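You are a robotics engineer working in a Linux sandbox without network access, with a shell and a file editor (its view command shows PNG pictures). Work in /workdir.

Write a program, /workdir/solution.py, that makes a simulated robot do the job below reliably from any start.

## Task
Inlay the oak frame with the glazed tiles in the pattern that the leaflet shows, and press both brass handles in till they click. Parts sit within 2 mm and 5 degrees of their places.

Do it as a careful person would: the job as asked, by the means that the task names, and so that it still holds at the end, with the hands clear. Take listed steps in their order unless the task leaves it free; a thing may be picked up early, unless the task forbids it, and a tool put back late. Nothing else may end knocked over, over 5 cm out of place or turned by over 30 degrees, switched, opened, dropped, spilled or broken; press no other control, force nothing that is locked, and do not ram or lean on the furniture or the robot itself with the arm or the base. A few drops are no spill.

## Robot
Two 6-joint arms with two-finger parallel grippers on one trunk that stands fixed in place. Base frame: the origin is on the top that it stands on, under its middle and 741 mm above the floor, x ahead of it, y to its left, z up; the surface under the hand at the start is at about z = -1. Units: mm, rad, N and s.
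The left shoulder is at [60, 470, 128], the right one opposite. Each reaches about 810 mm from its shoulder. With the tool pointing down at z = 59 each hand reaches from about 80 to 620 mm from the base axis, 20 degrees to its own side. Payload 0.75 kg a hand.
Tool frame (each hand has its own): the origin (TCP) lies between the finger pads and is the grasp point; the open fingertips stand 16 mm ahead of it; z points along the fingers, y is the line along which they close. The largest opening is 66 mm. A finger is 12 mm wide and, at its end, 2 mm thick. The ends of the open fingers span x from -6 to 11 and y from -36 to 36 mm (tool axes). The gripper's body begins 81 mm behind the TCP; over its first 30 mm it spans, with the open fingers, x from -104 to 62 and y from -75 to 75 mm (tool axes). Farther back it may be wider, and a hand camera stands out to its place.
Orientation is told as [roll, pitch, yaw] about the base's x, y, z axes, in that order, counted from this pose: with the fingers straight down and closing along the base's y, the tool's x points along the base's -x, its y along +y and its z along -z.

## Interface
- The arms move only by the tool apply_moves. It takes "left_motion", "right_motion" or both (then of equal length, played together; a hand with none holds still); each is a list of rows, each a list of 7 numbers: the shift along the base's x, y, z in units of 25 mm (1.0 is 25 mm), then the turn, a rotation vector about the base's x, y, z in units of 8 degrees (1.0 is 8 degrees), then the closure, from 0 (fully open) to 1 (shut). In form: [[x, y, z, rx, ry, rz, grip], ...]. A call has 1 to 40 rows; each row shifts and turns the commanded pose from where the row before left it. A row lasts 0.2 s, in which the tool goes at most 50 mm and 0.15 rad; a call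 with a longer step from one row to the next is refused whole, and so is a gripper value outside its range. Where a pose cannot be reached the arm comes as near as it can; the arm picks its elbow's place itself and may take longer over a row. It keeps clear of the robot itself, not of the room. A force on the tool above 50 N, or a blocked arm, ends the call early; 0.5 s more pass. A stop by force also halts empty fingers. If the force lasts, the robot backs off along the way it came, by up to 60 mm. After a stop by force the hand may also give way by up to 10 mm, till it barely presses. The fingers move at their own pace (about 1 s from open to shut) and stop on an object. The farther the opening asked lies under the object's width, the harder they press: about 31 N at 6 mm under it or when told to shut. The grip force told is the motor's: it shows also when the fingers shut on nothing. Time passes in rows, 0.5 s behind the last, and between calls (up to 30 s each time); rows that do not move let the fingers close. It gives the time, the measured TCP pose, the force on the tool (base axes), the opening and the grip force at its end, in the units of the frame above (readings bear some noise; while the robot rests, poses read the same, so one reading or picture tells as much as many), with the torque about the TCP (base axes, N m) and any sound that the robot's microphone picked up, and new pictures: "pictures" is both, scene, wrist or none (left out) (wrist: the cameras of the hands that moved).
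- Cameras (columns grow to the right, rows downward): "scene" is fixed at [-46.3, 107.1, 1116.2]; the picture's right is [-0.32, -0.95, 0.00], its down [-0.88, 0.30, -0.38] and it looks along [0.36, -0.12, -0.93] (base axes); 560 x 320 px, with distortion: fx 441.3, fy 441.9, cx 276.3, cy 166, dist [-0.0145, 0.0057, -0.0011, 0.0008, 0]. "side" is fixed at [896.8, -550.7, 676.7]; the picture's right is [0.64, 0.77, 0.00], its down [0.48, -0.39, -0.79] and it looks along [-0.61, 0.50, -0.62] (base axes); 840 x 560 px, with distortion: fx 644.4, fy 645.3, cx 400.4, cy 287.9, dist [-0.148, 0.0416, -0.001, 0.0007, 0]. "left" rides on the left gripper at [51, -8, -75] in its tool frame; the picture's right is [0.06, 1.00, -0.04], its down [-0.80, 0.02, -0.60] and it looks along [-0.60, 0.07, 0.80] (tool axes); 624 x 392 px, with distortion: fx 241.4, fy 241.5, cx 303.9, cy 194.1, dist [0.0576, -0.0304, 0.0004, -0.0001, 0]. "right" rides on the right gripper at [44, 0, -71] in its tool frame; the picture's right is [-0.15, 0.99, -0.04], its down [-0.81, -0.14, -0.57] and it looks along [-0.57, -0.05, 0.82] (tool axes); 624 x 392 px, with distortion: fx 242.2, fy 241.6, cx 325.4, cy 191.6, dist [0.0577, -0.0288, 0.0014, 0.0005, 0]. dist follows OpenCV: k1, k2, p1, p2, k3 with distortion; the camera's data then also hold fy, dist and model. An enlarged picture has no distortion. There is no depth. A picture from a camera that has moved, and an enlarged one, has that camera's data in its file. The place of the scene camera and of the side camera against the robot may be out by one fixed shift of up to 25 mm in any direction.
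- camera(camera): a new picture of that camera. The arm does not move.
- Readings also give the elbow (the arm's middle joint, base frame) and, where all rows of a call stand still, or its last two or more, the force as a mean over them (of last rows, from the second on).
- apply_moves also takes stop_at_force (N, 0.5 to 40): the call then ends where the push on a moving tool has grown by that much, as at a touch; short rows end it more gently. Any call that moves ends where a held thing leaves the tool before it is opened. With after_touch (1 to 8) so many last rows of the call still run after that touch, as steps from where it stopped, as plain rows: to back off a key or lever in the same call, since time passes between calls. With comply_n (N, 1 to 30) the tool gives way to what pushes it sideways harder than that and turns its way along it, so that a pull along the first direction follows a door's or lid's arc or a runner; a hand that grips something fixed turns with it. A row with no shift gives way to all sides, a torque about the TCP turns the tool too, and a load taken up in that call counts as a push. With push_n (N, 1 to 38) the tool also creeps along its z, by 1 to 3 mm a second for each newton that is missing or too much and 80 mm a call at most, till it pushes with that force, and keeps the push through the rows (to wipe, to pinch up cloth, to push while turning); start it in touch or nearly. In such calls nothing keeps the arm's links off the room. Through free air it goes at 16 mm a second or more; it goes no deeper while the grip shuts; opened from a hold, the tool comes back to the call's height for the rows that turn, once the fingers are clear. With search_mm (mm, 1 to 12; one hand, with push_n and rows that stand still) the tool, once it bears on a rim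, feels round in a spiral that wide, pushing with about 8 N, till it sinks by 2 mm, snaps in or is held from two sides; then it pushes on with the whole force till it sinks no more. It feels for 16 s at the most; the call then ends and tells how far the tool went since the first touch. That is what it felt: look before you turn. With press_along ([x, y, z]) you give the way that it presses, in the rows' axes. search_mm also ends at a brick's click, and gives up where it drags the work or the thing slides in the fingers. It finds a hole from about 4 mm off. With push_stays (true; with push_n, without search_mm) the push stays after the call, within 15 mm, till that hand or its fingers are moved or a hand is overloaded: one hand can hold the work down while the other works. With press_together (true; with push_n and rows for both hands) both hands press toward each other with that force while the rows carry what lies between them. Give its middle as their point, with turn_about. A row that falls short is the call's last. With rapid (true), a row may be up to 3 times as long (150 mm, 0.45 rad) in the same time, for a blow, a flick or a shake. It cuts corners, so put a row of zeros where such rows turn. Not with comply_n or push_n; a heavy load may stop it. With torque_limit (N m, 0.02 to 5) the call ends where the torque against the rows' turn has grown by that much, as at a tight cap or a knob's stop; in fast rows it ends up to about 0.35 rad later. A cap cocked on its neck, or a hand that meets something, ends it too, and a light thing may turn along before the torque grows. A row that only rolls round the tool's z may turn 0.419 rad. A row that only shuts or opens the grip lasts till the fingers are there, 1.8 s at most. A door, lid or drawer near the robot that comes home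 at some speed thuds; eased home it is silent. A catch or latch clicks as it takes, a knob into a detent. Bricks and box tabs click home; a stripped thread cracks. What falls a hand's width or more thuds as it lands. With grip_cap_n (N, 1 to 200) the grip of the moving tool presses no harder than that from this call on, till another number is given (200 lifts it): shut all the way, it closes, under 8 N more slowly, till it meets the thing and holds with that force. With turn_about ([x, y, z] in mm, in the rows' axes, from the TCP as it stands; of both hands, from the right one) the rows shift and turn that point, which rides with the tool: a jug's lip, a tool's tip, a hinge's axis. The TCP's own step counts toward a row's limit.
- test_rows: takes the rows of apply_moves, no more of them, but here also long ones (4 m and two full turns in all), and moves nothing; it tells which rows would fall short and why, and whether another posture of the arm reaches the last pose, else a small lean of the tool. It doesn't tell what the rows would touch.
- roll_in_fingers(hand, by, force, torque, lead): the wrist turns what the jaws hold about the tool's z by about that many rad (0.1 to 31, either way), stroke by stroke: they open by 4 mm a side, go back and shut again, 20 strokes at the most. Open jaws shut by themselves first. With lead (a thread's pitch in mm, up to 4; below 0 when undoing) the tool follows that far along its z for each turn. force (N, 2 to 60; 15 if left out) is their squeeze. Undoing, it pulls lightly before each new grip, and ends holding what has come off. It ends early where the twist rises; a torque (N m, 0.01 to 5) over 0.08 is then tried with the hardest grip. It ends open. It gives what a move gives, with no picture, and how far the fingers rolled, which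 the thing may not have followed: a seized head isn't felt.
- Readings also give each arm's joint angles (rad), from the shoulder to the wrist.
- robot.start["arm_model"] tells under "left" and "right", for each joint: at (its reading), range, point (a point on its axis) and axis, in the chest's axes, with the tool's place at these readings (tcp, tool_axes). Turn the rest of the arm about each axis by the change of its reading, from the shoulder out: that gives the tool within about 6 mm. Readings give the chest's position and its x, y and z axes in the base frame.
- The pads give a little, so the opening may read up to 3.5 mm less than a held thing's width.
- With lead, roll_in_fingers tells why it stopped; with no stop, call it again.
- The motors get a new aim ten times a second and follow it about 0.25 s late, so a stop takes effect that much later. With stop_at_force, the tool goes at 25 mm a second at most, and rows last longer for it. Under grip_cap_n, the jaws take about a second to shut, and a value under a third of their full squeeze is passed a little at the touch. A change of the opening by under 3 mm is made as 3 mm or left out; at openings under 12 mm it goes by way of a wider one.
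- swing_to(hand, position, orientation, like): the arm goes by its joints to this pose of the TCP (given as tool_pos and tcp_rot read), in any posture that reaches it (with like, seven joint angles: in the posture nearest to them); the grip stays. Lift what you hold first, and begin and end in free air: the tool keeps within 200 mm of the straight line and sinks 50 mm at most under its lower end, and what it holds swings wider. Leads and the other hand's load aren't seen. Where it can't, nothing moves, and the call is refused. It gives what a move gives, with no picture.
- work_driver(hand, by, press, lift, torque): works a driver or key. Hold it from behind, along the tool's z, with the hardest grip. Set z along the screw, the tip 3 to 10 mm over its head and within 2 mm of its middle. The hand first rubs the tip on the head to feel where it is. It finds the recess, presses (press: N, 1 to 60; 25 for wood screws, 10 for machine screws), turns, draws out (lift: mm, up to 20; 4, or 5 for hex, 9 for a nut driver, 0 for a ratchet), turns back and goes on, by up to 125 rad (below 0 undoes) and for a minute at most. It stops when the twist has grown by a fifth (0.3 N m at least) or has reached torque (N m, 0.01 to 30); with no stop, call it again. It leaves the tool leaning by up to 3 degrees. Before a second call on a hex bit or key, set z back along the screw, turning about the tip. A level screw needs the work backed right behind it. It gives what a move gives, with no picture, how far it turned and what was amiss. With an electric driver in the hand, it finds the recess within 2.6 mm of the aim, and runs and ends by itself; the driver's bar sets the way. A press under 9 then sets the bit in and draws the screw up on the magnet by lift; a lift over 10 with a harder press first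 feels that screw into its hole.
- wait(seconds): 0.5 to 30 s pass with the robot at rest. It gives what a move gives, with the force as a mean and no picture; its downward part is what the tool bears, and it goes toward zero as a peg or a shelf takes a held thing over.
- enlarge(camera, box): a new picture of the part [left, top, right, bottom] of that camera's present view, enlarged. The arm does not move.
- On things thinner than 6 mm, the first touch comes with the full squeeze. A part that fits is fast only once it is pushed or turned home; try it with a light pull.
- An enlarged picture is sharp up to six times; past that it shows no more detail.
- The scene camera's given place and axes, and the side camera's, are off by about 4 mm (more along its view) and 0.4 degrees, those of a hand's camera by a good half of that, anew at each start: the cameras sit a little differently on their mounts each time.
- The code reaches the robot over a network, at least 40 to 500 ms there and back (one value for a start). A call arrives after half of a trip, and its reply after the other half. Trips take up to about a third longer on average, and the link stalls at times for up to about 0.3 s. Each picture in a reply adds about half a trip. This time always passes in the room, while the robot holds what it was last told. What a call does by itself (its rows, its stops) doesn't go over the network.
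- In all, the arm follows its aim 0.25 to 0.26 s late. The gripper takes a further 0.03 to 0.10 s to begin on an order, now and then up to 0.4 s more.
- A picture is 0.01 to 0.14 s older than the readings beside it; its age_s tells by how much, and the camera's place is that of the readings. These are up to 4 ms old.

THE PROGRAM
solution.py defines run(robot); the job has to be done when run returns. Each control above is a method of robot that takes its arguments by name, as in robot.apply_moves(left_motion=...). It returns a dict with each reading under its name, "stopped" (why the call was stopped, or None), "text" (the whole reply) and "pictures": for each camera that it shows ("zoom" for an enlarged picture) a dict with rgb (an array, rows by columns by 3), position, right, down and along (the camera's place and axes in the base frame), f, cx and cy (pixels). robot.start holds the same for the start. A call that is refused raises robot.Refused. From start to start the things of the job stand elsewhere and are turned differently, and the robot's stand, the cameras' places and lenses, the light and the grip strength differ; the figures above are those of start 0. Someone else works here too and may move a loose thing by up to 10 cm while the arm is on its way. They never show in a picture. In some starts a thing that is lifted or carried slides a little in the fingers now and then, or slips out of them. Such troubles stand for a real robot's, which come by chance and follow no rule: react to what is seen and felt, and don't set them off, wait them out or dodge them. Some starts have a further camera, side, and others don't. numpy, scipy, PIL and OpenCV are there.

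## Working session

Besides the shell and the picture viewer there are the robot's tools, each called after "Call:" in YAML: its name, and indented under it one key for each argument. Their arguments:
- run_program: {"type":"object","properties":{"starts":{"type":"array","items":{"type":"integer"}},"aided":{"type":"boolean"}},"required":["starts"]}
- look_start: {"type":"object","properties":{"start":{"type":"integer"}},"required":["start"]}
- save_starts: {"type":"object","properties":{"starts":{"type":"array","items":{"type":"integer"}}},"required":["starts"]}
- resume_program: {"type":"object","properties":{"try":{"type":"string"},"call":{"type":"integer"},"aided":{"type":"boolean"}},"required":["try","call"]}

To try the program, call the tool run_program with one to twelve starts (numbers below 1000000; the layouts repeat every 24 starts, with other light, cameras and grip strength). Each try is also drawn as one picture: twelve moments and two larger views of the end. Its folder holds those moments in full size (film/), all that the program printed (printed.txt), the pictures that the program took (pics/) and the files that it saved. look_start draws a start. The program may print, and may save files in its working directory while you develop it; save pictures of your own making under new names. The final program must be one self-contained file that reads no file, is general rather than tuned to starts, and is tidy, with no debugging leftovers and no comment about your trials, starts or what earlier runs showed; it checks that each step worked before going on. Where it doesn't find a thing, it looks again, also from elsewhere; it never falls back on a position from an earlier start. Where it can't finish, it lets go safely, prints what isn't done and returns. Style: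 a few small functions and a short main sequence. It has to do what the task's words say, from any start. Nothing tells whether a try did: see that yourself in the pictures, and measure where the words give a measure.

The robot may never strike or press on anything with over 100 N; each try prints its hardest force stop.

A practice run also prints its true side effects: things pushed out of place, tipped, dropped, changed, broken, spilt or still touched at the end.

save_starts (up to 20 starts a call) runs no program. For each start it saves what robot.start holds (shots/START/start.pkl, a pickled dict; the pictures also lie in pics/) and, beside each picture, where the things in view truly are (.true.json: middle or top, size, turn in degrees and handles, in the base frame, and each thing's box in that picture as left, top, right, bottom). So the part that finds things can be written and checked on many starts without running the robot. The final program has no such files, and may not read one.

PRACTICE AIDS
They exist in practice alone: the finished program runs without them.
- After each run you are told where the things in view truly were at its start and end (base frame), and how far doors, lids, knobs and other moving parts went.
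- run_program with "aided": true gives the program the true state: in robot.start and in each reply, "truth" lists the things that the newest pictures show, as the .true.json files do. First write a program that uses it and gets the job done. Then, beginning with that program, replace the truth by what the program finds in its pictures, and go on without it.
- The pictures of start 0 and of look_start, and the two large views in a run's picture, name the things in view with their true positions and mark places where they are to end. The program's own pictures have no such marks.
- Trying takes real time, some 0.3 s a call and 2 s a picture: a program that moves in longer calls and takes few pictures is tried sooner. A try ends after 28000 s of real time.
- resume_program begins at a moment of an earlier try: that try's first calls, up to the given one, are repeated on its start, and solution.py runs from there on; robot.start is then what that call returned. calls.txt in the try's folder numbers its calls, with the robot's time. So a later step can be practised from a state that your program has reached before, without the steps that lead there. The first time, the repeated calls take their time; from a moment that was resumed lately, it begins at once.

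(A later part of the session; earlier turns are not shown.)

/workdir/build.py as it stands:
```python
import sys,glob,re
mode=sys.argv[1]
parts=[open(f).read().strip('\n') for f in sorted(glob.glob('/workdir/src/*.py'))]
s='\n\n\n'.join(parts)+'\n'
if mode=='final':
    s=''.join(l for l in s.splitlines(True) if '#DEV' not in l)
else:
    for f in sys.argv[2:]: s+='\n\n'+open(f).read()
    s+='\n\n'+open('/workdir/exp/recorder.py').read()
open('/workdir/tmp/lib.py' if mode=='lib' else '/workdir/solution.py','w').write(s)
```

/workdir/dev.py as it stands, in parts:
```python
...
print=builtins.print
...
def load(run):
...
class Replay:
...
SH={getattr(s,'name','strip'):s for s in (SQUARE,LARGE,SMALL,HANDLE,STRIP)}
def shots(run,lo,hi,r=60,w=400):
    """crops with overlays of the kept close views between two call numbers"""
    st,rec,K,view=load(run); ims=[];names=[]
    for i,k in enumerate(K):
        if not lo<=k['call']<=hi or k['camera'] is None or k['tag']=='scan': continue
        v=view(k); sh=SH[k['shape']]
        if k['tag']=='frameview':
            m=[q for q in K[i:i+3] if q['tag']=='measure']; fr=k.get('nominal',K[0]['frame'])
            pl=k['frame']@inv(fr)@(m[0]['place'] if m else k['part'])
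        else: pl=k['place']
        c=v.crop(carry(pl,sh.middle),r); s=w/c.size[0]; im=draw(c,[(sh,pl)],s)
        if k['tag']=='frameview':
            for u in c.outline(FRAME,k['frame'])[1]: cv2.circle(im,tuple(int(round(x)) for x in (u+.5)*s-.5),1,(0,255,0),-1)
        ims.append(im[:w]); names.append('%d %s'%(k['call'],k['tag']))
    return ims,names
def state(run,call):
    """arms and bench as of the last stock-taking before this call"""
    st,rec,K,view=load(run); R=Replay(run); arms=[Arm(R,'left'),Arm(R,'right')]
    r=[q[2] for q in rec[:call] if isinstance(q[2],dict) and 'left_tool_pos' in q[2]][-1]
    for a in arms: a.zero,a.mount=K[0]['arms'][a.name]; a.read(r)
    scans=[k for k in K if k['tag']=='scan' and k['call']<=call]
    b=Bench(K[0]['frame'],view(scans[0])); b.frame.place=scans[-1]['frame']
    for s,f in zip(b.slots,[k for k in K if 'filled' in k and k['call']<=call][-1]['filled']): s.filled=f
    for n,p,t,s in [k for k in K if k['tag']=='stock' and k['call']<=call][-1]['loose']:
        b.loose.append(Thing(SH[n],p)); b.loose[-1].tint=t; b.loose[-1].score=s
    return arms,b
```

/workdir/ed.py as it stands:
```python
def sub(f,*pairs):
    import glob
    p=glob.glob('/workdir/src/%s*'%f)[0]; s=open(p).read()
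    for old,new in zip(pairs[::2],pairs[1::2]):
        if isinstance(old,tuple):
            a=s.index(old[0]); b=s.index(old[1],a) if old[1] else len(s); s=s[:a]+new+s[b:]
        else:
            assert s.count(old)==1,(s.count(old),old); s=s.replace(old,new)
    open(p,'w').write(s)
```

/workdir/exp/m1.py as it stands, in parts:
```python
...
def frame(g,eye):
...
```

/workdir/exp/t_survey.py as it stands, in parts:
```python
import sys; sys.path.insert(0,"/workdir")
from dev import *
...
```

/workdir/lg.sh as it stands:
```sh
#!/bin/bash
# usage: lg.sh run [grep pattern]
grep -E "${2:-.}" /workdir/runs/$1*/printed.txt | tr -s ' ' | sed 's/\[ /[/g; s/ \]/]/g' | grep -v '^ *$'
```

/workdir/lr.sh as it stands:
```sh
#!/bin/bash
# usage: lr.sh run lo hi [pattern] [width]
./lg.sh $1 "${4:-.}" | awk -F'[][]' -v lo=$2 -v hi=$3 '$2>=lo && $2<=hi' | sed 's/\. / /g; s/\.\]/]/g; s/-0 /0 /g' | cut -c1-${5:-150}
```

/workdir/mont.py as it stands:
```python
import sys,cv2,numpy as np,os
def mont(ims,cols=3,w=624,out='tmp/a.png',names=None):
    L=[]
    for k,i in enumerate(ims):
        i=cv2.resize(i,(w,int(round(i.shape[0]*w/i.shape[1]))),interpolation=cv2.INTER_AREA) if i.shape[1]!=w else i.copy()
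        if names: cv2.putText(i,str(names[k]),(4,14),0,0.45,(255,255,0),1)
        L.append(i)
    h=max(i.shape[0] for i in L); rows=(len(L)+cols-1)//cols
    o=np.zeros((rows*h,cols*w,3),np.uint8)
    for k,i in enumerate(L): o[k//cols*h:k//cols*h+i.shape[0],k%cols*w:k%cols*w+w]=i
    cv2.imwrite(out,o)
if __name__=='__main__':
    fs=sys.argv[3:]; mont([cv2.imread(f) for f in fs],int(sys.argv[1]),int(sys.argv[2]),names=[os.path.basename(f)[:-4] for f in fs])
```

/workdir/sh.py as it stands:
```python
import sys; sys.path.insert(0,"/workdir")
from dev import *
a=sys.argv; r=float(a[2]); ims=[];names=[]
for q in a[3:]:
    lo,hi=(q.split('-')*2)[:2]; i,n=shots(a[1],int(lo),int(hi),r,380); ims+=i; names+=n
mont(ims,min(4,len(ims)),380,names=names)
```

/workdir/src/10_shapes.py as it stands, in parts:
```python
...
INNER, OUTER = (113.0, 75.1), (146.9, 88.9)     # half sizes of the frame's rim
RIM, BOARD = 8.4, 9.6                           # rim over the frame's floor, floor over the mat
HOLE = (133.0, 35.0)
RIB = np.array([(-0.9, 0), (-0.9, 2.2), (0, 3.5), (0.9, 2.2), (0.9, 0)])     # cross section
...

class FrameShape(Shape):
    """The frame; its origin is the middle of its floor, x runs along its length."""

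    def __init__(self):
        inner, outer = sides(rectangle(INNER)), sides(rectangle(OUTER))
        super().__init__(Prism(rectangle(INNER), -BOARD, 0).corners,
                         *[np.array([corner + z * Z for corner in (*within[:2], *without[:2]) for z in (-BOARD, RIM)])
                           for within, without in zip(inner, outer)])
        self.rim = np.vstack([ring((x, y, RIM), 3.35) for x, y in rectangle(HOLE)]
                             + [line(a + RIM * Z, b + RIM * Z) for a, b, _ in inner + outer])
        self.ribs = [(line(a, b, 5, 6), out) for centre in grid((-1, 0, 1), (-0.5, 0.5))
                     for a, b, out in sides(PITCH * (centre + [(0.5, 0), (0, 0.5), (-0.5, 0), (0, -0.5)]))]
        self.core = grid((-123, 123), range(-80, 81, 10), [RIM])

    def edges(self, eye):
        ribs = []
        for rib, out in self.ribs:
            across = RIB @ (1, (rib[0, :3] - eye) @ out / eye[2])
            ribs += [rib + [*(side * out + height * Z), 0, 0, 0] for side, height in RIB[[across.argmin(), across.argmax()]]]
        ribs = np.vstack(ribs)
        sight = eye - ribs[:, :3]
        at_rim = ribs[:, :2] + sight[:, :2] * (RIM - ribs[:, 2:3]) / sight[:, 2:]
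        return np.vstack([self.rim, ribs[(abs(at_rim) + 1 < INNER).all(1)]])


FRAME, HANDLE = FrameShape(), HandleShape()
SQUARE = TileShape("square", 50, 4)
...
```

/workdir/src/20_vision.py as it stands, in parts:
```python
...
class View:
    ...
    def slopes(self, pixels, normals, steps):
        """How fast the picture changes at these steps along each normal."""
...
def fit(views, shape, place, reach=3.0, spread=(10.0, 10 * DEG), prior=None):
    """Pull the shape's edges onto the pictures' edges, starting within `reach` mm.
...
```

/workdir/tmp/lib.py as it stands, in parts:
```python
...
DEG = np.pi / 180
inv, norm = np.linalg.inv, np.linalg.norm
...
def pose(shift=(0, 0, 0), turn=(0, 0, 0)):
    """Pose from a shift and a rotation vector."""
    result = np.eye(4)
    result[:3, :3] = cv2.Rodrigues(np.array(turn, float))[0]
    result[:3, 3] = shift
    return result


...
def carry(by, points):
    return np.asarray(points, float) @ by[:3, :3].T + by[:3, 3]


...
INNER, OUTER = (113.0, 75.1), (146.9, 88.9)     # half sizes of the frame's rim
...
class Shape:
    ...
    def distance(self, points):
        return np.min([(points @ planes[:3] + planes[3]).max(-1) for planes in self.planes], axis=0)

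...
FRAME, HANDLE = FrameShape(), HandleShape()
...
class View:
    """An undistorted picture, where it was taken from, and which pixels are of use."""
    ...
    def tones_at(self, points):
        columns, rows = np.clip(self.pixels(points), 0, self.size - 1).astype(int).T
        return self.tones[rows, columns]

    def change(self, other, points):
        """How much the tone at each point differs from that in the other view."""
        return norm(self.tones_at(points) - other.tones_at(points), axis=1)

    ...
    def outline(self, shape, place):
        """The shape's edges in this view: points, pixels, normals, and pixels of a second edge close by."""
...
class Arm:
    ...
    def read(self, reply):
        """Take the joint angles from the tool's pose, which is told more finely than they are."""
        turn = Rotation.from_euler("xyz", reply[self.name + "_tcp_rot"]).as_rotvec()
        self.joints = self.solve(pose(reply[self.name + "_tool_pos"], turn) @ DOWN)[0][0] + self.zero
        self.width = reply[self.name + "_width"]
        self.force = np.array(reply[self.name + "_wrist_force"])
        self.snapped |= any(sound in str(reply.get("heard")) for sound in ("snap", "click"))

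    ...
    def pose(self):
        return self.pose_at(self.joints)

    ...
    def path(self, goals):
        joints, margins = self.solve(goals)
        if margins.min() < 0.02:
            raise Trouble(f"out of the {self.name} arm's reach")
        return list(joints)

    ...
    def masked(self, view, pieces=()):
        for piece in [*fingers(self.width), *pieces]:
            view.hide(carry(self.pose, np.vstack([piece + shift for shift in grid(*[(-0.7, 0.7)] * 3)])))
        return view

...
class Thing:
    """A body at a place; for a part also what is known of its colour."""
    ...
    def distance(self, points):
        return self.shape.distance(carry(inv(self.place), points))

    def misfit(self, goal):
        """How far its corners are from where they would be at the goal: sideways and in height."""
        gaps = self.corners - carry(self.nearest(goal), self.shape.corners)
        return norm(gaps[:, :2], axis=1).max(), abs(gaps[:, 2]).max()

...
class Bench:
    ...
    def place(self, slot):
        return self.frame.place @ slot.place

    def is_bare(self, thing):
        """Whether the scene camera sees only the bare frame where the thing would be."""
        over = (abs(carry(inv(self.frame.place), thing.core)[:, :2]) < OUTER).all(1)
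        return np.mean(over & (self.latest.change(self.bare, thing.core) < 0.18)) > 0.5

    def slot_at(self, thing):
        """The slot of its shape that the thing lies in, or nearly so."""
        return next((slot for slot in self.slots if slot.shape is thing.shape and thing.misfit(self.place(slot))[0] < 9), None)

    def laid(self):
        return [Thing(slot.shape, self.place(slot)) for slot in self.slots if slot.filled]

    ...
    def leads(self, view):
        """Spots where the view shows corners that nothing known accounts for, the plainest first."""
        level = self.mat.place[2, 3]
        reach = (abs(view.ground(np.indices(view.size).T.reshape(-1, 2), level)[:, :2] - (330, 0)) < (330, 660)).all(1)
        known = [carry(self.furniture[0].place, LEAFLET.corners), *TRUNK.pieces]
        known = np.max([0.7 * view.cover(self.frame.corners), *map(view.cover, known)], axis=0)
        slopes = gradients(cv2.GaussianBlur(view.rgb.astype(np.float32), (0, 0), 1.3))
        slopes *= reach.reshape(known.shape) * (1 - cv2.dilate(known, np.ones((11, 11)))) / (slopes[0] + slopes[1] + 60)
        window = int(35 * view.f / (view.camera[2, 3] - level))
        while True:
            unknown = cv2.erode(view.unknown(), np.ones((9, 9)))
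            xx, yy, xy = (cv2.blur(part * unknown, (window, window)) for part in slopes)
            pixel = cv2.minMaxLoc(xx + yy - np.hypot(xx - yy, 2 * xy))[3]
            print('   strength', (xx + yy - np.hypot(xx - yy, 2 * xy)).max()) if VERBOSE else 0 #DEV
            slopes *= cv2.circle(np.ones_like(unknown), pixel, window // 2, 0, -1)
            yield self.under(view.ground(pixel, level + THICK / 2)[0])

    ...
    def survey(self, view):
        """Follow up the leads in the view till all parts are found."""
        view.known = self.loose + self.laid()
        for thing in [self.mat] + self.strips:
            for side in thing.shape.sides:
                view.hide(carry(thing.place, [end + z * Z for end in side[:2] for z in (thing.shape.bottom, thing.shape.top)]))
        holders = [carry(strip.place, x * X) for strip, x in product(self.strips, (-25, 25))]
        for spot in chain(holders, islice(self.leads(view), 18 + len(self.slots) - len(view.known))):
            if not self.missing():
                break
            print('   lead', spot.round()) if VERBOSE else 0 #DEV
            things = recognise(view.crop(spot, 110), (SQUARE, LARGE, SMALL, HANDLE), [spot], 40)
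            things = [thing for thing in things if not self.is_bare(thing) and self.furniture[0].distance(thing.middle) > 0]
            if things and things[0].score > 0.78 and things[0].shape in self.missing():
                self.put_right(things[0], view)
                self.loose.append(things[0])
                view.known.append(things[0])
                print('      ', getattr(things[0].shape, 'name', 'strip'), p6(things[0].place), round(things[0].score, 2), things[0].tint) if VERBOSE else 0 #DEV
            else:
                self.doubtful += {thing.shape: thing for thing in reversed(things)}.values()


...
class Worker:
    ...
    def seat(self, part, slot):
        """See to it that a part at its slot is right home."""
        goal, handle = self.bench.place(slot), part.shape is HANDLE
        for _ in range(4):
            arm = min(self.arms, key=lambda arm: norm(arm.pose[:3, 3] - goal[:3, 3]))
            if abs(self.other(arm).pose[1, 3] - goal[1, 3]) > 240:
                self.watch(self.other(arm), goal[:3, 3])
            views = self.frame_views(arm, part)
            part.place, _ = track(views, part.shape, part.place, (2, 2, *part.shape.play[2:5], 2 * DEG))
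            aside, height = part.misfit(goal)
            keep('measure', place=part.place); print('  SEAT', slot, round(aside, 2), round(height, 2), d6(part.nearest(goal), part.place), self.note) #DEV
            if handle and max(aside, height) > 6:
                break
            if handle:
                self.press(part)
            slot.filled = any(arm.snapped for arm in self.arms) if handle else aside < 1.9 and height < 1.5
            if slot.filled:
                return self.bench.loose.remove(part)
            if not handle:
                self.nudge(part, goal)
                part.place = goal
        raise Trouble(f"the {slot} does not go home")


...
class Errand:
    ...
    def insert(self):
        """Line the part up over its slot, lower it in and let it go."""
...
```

```bash
cd /workdir && cat > tmp/e.py <<'E'
import sys; sys.path.insert(0,'/workdir')
from ed import sub
sub('50', ('        for thing in [self.mat] + self.strips:\n','        holders ='),'',
'        known = np.max([0.7','''        known += [carry(thing.place, [end + z * Z for end in side[:2] for z in (thing.shape.bottom, thing.shape.top)])
                  for thing in [self.mat] + self.strips for side in thing.shape.sides]
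        known = np.max([0.7''',
('    def is_bare(','    def slot_at'),'''    def is_wood(self, thing):
        """Whether the scene camera sees only the bare frame or a strip where the thing would be."""
        core, view = thing.core, self.latest
        wood = (abs(carry(inv(self.frame.place), core)[:, :2]) < OUTER).all(1) & (view.change(self.bare, core) < 0.18)
        for strip in self.strips:
            tone = np.median(view.tones_at(strip.core), axis=0)
            wood |= (strip.distance(core) < 20) & (norm(view.tones_at(core) - tone, axis=1) < 0.18)
        return wood.mean() > 0.5

''','self.is_bare(thing)','self.is_wood(thing)')
E
python3 tmp/e.py; OMP_NUM_THREADS=1 python3 exp/t_survey.py 012_start{24,26,27,29,30,31,32,33,34,35} 017_start25 017_start29 | grep -v renew
```

```text
t27 26 17s 20 [] bha97 bha124/96 | DOUBT 
t29 25 17s 20 [] bha116/95 bha81 tsq87/33 | DOUBT rsm67/90
t30 27 18s 20 [] bha107/96 bha93/95 yla86 rsm86 tsq85 | DOUBT 
t31 29 21s 20 [] bha107/95 bha123/95 tsq85/12 | DOUBT rsm72
t34 42 30s 19 ['square'] bha88/84 bha84 yla83 | DOUBT bha75/28 rsq73/13
t35 28 18s 20 [] bha113/96 bha122/95 yla86 rsm89 | DOUBT 
t24 28 20s 20 [] bha110/96 bha120/95 wla88 wla84 rsm80 rsq88 ysq86 ysq86 | DOUBT 
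t26 31 24s 20 [] bha99/93 bha116/95 yla89 rsm82 tsq88/38 | DOUBT rsm70/95
t32 33 24s 20 [] bha79/106 bha124/95 yla89 rsm88 tsq90 tsq86 | DOUBT 
t33 30 21s 20 [] bha122/95 bha96/95 rsm90 rsm89/90 | DOUBT wla66/90
t25 29 18s 20 [] bha106/95 bha130/96 rsq84/18 | DOUBT 
t29 24 13s 20 [] bha118/97 bha83 rsm88/13 tsq88/34 | DOUBT 
```

```bash
cd /workdir && ./lr.sh 017_start25 485 720 'NEXT|TROUBLE|plan|inspect|again|gripped|renew|SEAT|measure|lowered|track' 140
```

```text
[491] track 0.62 0.68 [0.3 -0.1 -0.3 1 -0.5 -0.8]
[491] measure [0.9 0.9 16.4 0.3 0.1 0] held [-0.2 0.4 0.5 0 0.1 0.1] F0.98 [-0.5 -0.6 0.1 0 0 -0.2] F0.93 [-2 -0.7 0.7 0.1 0.3 0.3]
[498] track 0.5 0.69 [0 -0.1 0 0.8 -0.1 -1.1]
[498] measure [0.7 0.4 10.5 0.3 0.2 0] held [-0.2 0.5 0.8 0 0.1 -0] F0.98 [-0.4 -0.6 0 0 0 -0.1] F0.94 [-2 -0.7 0.6 0.1 0.3 0.3]
[500] lowered [0.26 0.39] [0.2 -0.1 6.2 0.2 0.2 -0.1] [-1.6 2.6 -2.2]
[504] track 0.35 0.66 [-0.2 -1.5 0.3 1.9 0.8 -0.1]
[504] SEAT white large triangle at [38 58] 2.08 1.97 [-0.3 -1.5 0.6 2 0.8 -0.4] F0.97 [-0.4 0.1 0 0 0 -0] F0.94 [-2.1 -0.8 0.7 0.1 0.3 0.3]
[517] track 0.3 0.59 [2.3 -0.2 -1.8 -5.7 -5.6 0.4]
[517] SEAT white large triangle at [38 58] 1.43 6.74 [1.1 0 -1.7 -5.6 -5.6 0.4] F0.63 [-0.1 -0.1 0 0 0 -0] F0.95 [-1.6 -0.4 1.1 0.1 0.3 0.3]
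[529] track 0.31 0.28 [-0.4 0.7 0.4 2.5 1.8 -0.3]
[529] TROUBLE the large triangle was lost from sight ['seat', 'track']
[554] renew 0.7 [-0.1 -0.2 0 0 0 -0]
[554] NEXT white large triangle [264.7 -111.7 18.8 0 0 137] [0.18 0.27] t= None
[557] inspect r 0.81 [263.5 -116 26.8 0 0 136.1] [0.6 0.8 -4.3 -1.4 0.4 0] [0.25 0.44]
[557] plan 0 right cost 2.8 pick [266 -119 49.3 0 0 -43.9] [0 0 0] put [282.8 -45.7 40.8 0 0 91.4]
[560] inspect r 0.84 [264 -107.4 30.4 -11.6 -3.8 139.3] [1.1 -1 -4.7 0 0 0] [0.26 0.44]
[560] plan 0 right cost 3.1 pick [264.9 -114.6 52.1 11.6 3.8 -40.7] [0 0 0] put [282.8 -45.7 40.8 0 0 91.4]
[562] track 0.78 0.83 [-0.8 -0.3 0.8 -4.5 1.7 -1]
[562] again [1.6 -1.9 -0.4 0 0 0.1]
[570] gripped [-0.43 0.73 0.8] 23.8 32.4 [0.6 0.4 -0.6]
[572] TROUBLE the large triangle was not gripped well ['pick']
[596] renew 0.7 [-0.1 -0.2 0 0 0 -0]
[596] NEXT white large triangle [264.7 -111.7 18.8 0 0 137] [0.18 0.27] t= None
[599] inspect r 0.8 [263.2 -115.3 26.8 0 0 136.3] [1.2 1.6 -7.6 -1 -0.2 -0] [0.25 0.43]
[599] plan 0 right cost 3.1 pick [260.7 -112.3 49.3 0 0 136.3] [0 0 0] put [398.7 -43 40.8 0 0 91.4]
[602] inspect r 0.84 [270 -115.3 26.7 0 0 136.3] [1.2 -1.5 5.7 0.1 -1.3 0] [0.26 0.46]
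[602] plan 0 right cost 2.4 pick [267.4 -112.3 49.2 0 0 136.3] [0 0 0] put [398.7 -43 40.8 0 0 91.4]
[604] track 0.8 0.47 [-1.3 3.3 -3.2 1 -2.6 -0.6]
[604] again [2 -0.3 -0.3 0 0 -0.1]
[610] gripped [-0.31 0.27 0.18] 23.8 32.4 [0.5 -0.1 -1.3]
[612] TROUBLE the large triangle was not gripped well ['pick']
[636] renew 0.7 [0 -0.2 0 0 0 -0]
[636] NEXT white large triangle [492.5 293.7 9 0 0 58.8] [0.03 0.19] t= None
[639] inspect l 0.98 [492.7 294.2 8.8 0 0 58.8] [-0.8 0.1 3.1 -0.6 0.5 -0] [0.04 0.24]
[639] plan 0 left cost 3.9 pick [490.3 291.1 31.3 0 0 -121.2] [0 0 0] put [396.3 25.2 40.8 0 0 -88.6]
[642] inspect l 0.98 [493 294.1 8.7 0 0 59.2] [-0.1 0.2 1 -0.5 1.8 0] [0.01 0.17]
[642] plan 0 left cost 3.3 pick [490.6 291 31.2 0 0 -120.8] [0 0 0] put [396.3 25.2 40.8 0 0 -88.6]
[644] track 0.96 0.96 [-0.4 0.3 0.6 0 3.1 -0.3]
[644] again [0.1 -0.3 -0.3 0 0 -0.1]
[647] gripped [0.24 -0.22 -1.04] 31.6 32.4 [-1.7 0.3 3]
[649] track 0.95 0.94 [-0.6 0.1 0.1 -0.2 4.4 -0.6]
[649] again [0.2 -0.5 -0.2 0 0 -0.2]
[657] track 0.44 0.67 [0 -0.5 -0.3 0.6 -0.2 1.4]
[657] measure [-1.1 -0.7 17.3 0.6 -0.4 1.6] held [-0.9 -0.5 1 -0.2 0.6 -1.5] F0.80 [0 -0.2 -0.3 -0.1 0.1 -0.1] F0.91 [-0.1 0.4 1.1 0.2 0.1 0
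[661] track 0.67 0.63 [0 0.1 0 0 0.4 -0.1]
[661] measure [0.2 1 17.4 1 -0.7 -0.1] held [0.1 0 -0.1 0 0 0] F0.78 [0 -0.3 -0.2 -0.1 0.1 -0.1] F0.91 [-0.1 0.4 1 0.2 0.1 0.1]
[665] track 0.74 0.74 [0.2 0.2 0.1 0.5 -0.6 -0.2]
[665] measure [-0.5 0.2 11.3 0 0 -0] held [0.1 0 -0.2 0 0 0] F0.78 [-0.2 -0.5 -0.2 -0.1 0.1 -0.1] F0.91 [-0.1 0.4 1 0.2 0.1 0.1]
[667] lowered [0.43 0.82] [-0.4 0.2 4.8 -0.1 0.1 0] [-2.7 2.7 -1]
[671] track 0.42 0.68 [0.2 -0.4 0.1 1.4 -1 -0.1]
[671] SEAT white large triangle at [38 -58] 0.59 1.58 [0.3 0.2 0.4 1.5 -1 -0.6] F0.82 [-0.1 0.1 -0.4 0 0 -0] F0.92 [-0.1 0.4 1 0.2 0.1 0.1]
[683] track 0.44 0.83 [0.2 0.8 -0.7 2.6 -0.1 0.2]
[683] SEAT white large triangle at [38 -58] 1.33 2.04 [0.9 0.9 -0.5 2.7 -0.1 -0.1] F0.41 [-0.1 0 -0.6 0 0 -0] F0.92 [-1.2 0.7 1.7 0.3 0.1 0.
[698] track 0.6 0.86 [0.2 0.7 -0.4 2.4 -0.2 0.3]
[698] SEAT white large triangle at [38 -58] 1.14 1.62 [0.8 -0.1 -0.2 2.5 -0.2 0.4] F0.42 [-0.2 0.3 -0.6 0.1 0 -0] F0.91 [-1.3 0.3 1.4 0.2 0.
[710] track 0.81 0.81 [0.4 3.4 -0.2 4.1 -2.1 0.6]
[710] SEAT white large triangle at [38 -58] 1.45 0.08 [-0.3 -1.4 -0.1 0 0 0.1] F0.42 [-0.3 -0.1 -0.9 0.1 0 0.1] F0.91 [-0.9 0.4 1.1 0.3 0.2 
[710] NEXT white large triangle [264.7 -111.7 18.8 0 0 136.9] [0.18 0.28] t= None
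[715] inspect r 0.92 [264.8 -116.9 24.1 -0.1 4.7 135.6] [-0.4 2.1 -8 0 0 0] [0.25 0.44]
[715] plan 0 right cost 3.9 pick [261 -112.7 46.2 -0.1 4.7 135.6] [0 3 0] put [398.7 -43 40.8 0 0 91.4]
[718] inspect r 0.82 [267.6 -115.1 26.8 0 0 136.2] [-1 1.9 -8 0.2 -0.5 -0] [0.26 0.44]
[718] plan 0 right cost 2.3 pick [265 -112.1 49.3 0 0 136.2] [0 0 0] put [398.7 -43 40.8 0 0 91.4]
[720] track 0.22 0.84 [0.4 1.6 -6.7 0 -1 -0.1]
[720] again [0.4 -0.8 6.7 0.7 0.7 -0]
```

```bash
cd /workdir && python3 sh.py 017_start25 55 498 504 517 529 557 602 671
```

```text
(no output)
```

View /workdir/tmp/a.png

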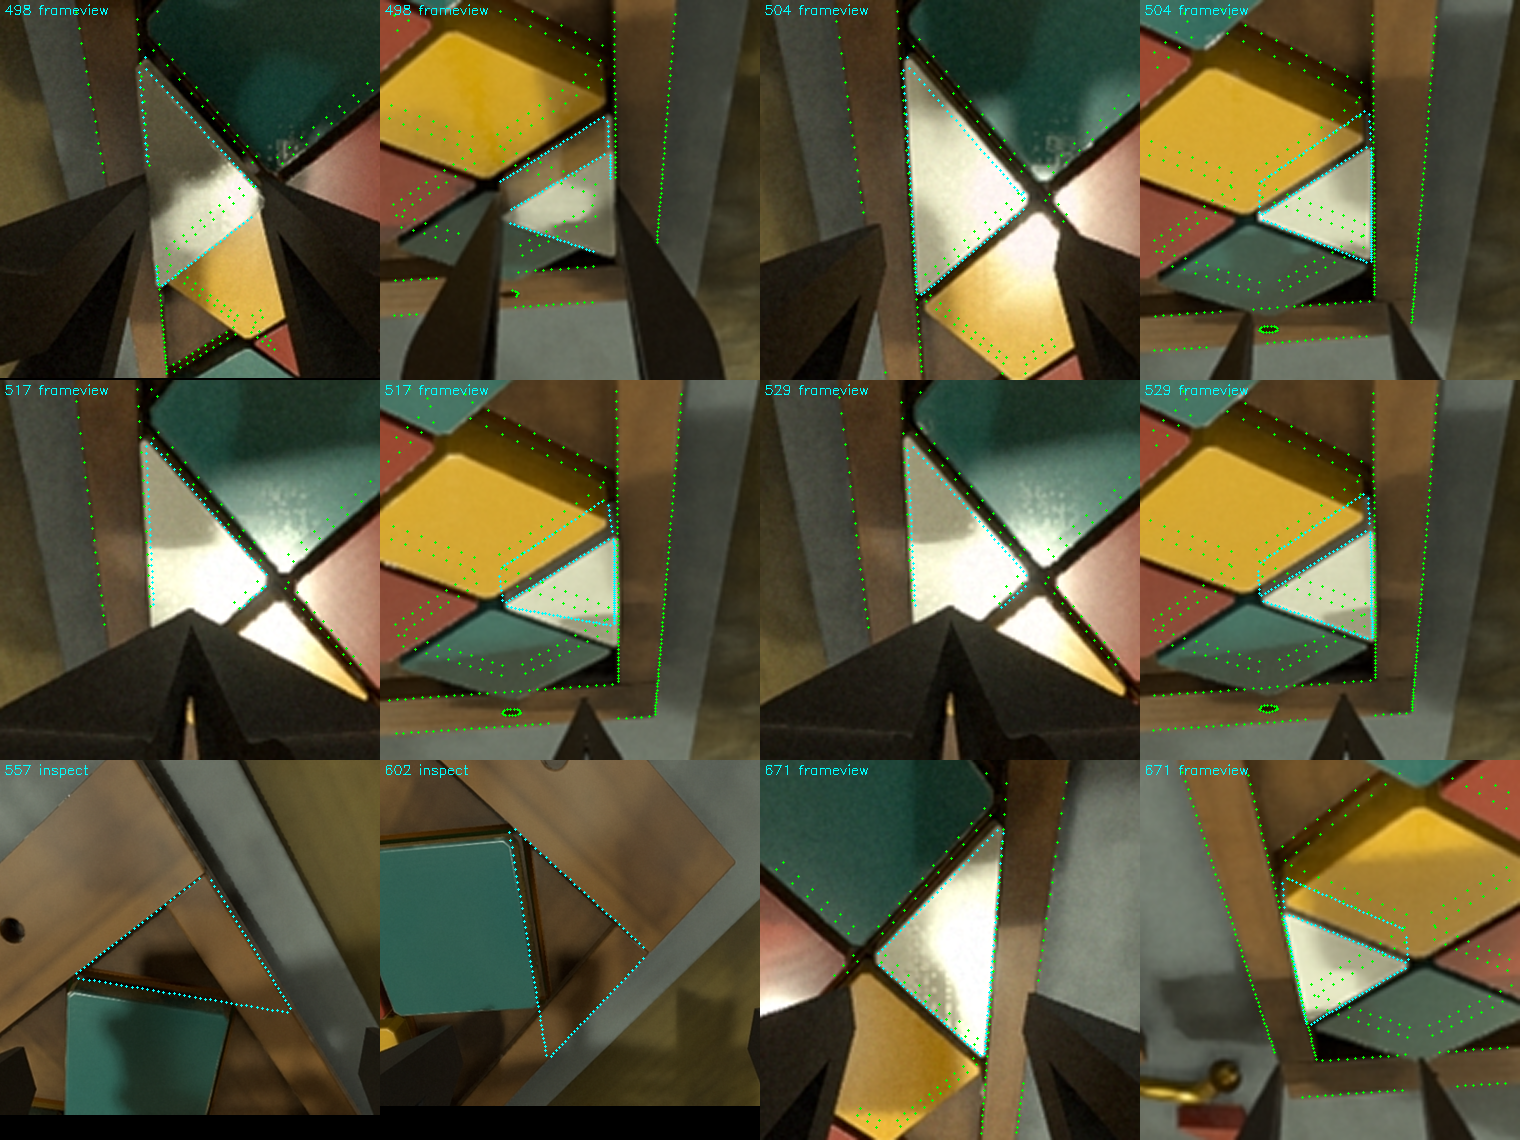

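```bash
cd /workdir && cat > exp/t_seat.py <<'E'
import sys; sys.path.insert(0,'/workdir')
from dev import *
import dev
from multiprocessing import Pool
dev.print=lambda *a,**k:None
def go(run):
    st,rec,K,view=load(run); arms,b=state(run,400); out=[]
    calls={int(l[1:l.index(']')]) for l in open(glob.glob('runs/%s*/printed.txt'%run)[0]) if 'SEAT' in l and 'handle' not in l}
    for i,k in enumerate(K):
        if k['tag']=='measure' and k['call'] in calls:
            A=K[i-2:i]; b.frame.place=A[0]['nominal']; part=Thing(SH[A[0]['shape']],A[0]['part'])
            for s,f in zip(b.slots,A[0]['filled']): s.filled=f
            V=[view(q) for q in A]; F=[]
            for v in V:
                v.blockers=b.laid()+[part]; pl,f=fit([v],FRAME,b.frame.place,4,(1.0,0.2*DEG)); v.camera=b.frame.place@inv(pl)@v.camera; v.blockers=b.laid()+[b.frame]
                F+=[f,*(carry(pl@inv(b.frame.place),part.middle)-part.middle)]
            goal=part.place
            n,f=fit(V,part.shape,goal,3,(2,2,*part.shape.play[2:5],2*DEG)); fr,g=fit(V,part.shape,goal,6,(5,10*DEG))
            out.append([k['call'],f,g,*Thing(part.shape,n).misfit(goal),*Thing(part.shape,fr).misfit(goal),*F])
    return np.array(out)
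cv2.setNumThreads(1)
with Pool(2) as p: R=p.map(go,sys.argv[1:])
print('found better | near aside h | free aside h | F own | F watch')
for r in R: print(len(r),r[:,1:].mean(0).round(2),'max',r[:,3:7].max(0).round(1),'min',r[:,1:3].min(0).round(2))
E
OMP_NUM_THREADS=1 python3 exp/t_seat.py 017_start{24,25,29,31}; cp src/20_vision.py tmp/20_old.py; cat > tmp/e.py <<'E'
import sys; sys.path.insert(0,'/workdir')
from ed import sub
sub('20', ('    def slopes(self','    def edge_maps'),'''    def slopes(self, pixels, normals, steps):
        """How fast the picture's tones and its plain values change at these steps along each normal."""
        profile = 0
        for aside in range(-2, 3):
            starts = pixels + aside * normals[:, ::-1] * (1, -1)
            spots = (starts[:, None] + steps[:, None] * normals[:, None]).astype(np.float32)
            profile = profile + cv2.remap(self.values, spots, None, cv2.INTER_LINEAR, borderMode=cv2.BORDER_REPLICATE)
        return [norm(tones[:, 2:] - tones[:, :-2], axis=2) for tones in map(toned, (np.log(profile), profile))]

    def edge_offsets(self, pixels, normals, seconds, reach):
        """How far along each normal the picture has an edge, and how strong that is."""
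        steps = np.arange(-np.ceil(reach) - 1, np.ceil(reach) + 1.1, 0.5)
        strength, slope = self.slopes(pixels, normals, steps)
        second = cv2.dilate(self.slopes(seconds, normals, steps)[0], np.ones((1, 7)))[:, 1:-1]
        before, here, after = slope[:, :-2], slope[:, 1:-1], slope[:, 2:]
        places = steps[2:-2] + 0.25 * (before - after) / np.minimum(before - 2 * here + after, -1e-6)
        peaks = strength[:, 1:-1] * (here >= before) * (here > after)
        best = np.arange(len(peaks)), (peaks * second * np.exp(-4 * (steps[2:-2] / reach) ** 2)).argmax(1)
        return places[best].clip(-2 * reach, 2 * reach), peaks[best]

''',
('        logs = np.log(cv2','        self.clear = np.zeros'),'''        self.values = cv2.GaussianBlur(self.rgb.astype(np.float32), (0, 0), 0.8) + 20
        self.tones = toned(np.log(self.values))
''',
'def gradients(','''def toned(colours):
    """The colours weighted so that hue counts more than shade."""
    return colours - 0.45 * colours.mean(-1, keepdims=True)


def gradients(''')
E
python3 tmp/e.py; OMP_NUM_THREADS=1 python3 exp/t_seat.py 017_start{24,25,29,31}
```

```text
found better | near aside h | free aside h | F own | F watch
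10 [ 0.79  0.81  0.67  0.23  0.83  0.88  0.9   0.57  0.66  0.13  0.92 -0.84  0.1  -0.24] max [1.3 0.4 1.6 1.6] min [0.4  0.61]
14 [ 0.67  0.8   0.67  0.2   1.02  1.75  0.77 -0.29 -0.1  -0.26  0.92 -1.6  -0.12  0.68] max [1.5 0.4 2.3 6.7] min [0.3  0.59]
9 [ 0.73  0.83  0.54  0.21  0.8   1.19  0.87  0.42  0.13  0.1   0.93 -1.11  0.35 -0.92] max [1.2 0.4 1.3 1.8] min [0.59 0.74]
18 [ 0.7   0.77  0.79  0.26  1.    1.09  0.83 -0.14 -0.04  0.09  0.93 -1.19  0.2  -0.55] max [1.4 0.6 2.  2. ] min [0.5  0.57]
found better | near aside h | free aside h | F own | F watch
10 [ 0.96  0.95  0.58  0.18  0.65  0.41  0.9   0.54  0.6   0.29  0.92 -0.82  0.1  -0.1 ] max [0.8 0.3 0.9 0.6] min [0.85 0.82]
14 [ 0.97  0.93  0.8   0.17  0.91  0.68  0.76 -0.31 -0.21 -0.21  0.91 -1.6  -0.22  0.88] max [2.3 0.3 2.7 1.3] min [0.89 0.86]
9 [ 0.93  0.91  0.67  0.2   0.74  0.7   0.88  0.44  0.05  0.21  0.91 -1.1   0.14 -0.68] max [1.2 0.3 1.2 1.6] min [0.83 0.73]
18 [ 0.93  0.93  0.7   0.16  0.8   0.54  0.85 -0.15 -0.09  0.17  0.92 -1.18  0.19 -0.42] max [1.2 0.4 1.3 1. ] min [0.69 0.72]
```

```bash
cd /workdir; cat > exp/t_dims.py <<'E'
import sys; sys.path.insert(0,'/workdir')
from dev import *
import dev,inspect
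from multiprocessing import Pool
cv2.setNumThreads(1)
D=[]
for run in ['017_start24','017_start25','017_start29','017_start31','016_start26']:
    st,rec,K,view=load(run); F=[k for k in K if k['tag']=='frameview' and 'filled' in k]
    if not F: continue
    arms,b=state(run,400)
    for k in F[0:26:5]:
        v=view(k); fr=k['frame']; v.blockers=[Thing(s.shape,fr@s.place) for s,f in zip(b.slots,k['filled']) if f]+[Thing(SH[k['shape']],k['part'])]; D.append((v,fr))
    R=Replay(run); n=0
    for i,(nm,kw,r) in enumerate(rec[:64]):
        if nm=='enlarge' and kw['camera']!='scene':
            n+=1
            if n%3: continue
            a=arms[kw['camera']=='right']; a.read([q[2] for q in rec[:i] if 'left_tool_pos' in q[2]][-1]); z=dict(r['pictures']['zoom']); z['rgb']=cv2.imread(R.zs[z['n']])[...,::-1].copy()
            v=a.masked(View(z,a.pose@a.mount)); D.append((v,fit([v],FRAME,K[0]['frame'],4)[0]))
src=open('src/10_shapes.py').read(); src=src[src.index('class FrameShape'):src.index('FRAME, HANDLE =')]
P0=dict(ix=113.,iy=75.1,ox=146.9,oy=88.9,rim=8.4,hx=133.,hy=35.,hr=3.35,rw=.9,r1=2.2,r2=3.5)
def score(P):
    g=dict(vars(dev)); g.update(INNER=(P['ix'],P['iy']),OUTER=(P['ox'],P['oy']),RIM=P['rim'],HOLE=(P['hx'],P['hy']),RIB=np.array([(-P['rw'],0),(-P['rw'],P['r1']),(0,P['r2']),(P['rw'],P['r1']),(P['rw'],0)]))
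    exec(src.replace('3.35',str(P['hr'])),g); S=g['FrameShape'](); out=[]
    for v,fr in D:
        pl,f=fit([v],S,fr,1.5); pts,px,nr,sec=v.outline(S,pl); o,s=v.edge_offsets(px,nr,sec,3); mm=o*carry(inv(v.camera),pts)[:,2]/v.f
        out.append((np.mean(np.minimum(1,s/.04)*np.exp(-(mm/.5)**2)),f))
    return np.mean(out,0)
print(len(D))
with Pool(2) as p:
  for it in range(3):
    s0=score(P0); print(s0,{k:round(v,2) for k,v in P0.items()},flush=True)
    if it==2: break
    for k in P0:
        h=.5 if k in('r1','r2','rim') else .2
        (a,_),(c,_)=p.map(score,[{**P0,k:P0[k]+d} for d in(-h,h)]); den=min(a-2*s0[0]+c,-1e-4)
        P0[k]+=float(np.clip(h*.5*(a-c)/den,-2*h,2*h)); s0=score(P0)
E
OMP_NUM_THREADS=1 timeout 560 python3 exp/t_dims.py
```

```text
44
[0.76 0.91] {'ix': 113.0, 'iy': 75.1, 'ox': 146.9, 'oy': 88.9, 'rim': 8.4, 'hx': 133.0, 'hy': 35.0, 'hr': 3.35, 'rw': 0.9, 'r1': 2.2, 'r2': 3.5}
[0.81 0.93] {'ix': 113.03, 'iy': 75.5, 'ox': 147.19, 'oy': 88.85, 'rim': 8.45, 'hx': 133.18, 'hy': 35.16, 'hr': 3.37, 'rw': 1.2, 'r1': 3.2, 'r2': 4.5}
[0.85 0.95] {'ix': 113.16, 'iy': 75.41, 'ox': 147.2, 'oy': 88.83, 'rim': 8.62, 'hx': 133.2, 'hy': 35.09, 'hr': 3.38, 'rw': 0.8, 'r1': 3.34, 'r2': 4.44}
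```

```bash
cd /workdir && python3 - <<'E'
s=open('exp/t_dims.py').read()
s=s.replace("P0=dict(ix=113.,iy=75.1,ox=146.9,oy=88.9,rim=8.4,hx=133.,hy=35.,hr=3.35,rw=.9,r1=2.2,r2=3.5)","P0=dict(ix=113.2,iy=75.2,ox=147.2,oy=89.,rim=9,hx=133.2,hy=35.,hr=3.38,rw=.8,r1=3.5,r2=4.7)")
s=s.replace("range(3):","range(4):").replace("it==2","it==3").replace("h=.5 if k in('r1','r2','rim') else .2","h=.3 if k in('r1','r2','rim') else .12")
open('exp/t_dims.py','w').write(s)
E
OMP_NUM_THREADS=1 timeout 570 python3 exp/t_dims.py
```

```text
44
[0.83 0.95] {'ix': 113.2, 'iy': 75.2, 'ox': 147.2, 'oy': 89.0, 'rim': 9, 'hx': 133.2, 'hy': 35.0, 'hr': 3.38, 'rw': 0.8, 'r1': 3.5, 'r2': 4.7}
[0.86 0.96] {'ix': 113.17, 'iy': 75.44, 'ox': 147.23, 'oy': 88.76, 'rim': 8.93, 'hx': 133.18, 'hy': 35.15, 'hr': 3.37, 'rw': 0.86, 'r1': 3.33, 'r2': 4.67}
[0.87 0.96] {'ix': 113.15, 'iy': 75.33, 'ox': 147.11, 'oy': 88.71, 'rim': 8.9, 'hx': 133.15, 'hy': 35.08, 'hr': 3.37, 'rw': 0.89, 'r1': 3.19, 'r2': 4.63}
[0.87 0.96] {'ix': 113.1, 'iy': 75.28, 'ox': 147.07, 'oy': 88.67, 'rim': 8.89, 'hx': 133.1, 'hy': 35.04, 'hr': 3.37, 'rw': 0.91, 'r1': 3.11, 'r2': 4.6}
```

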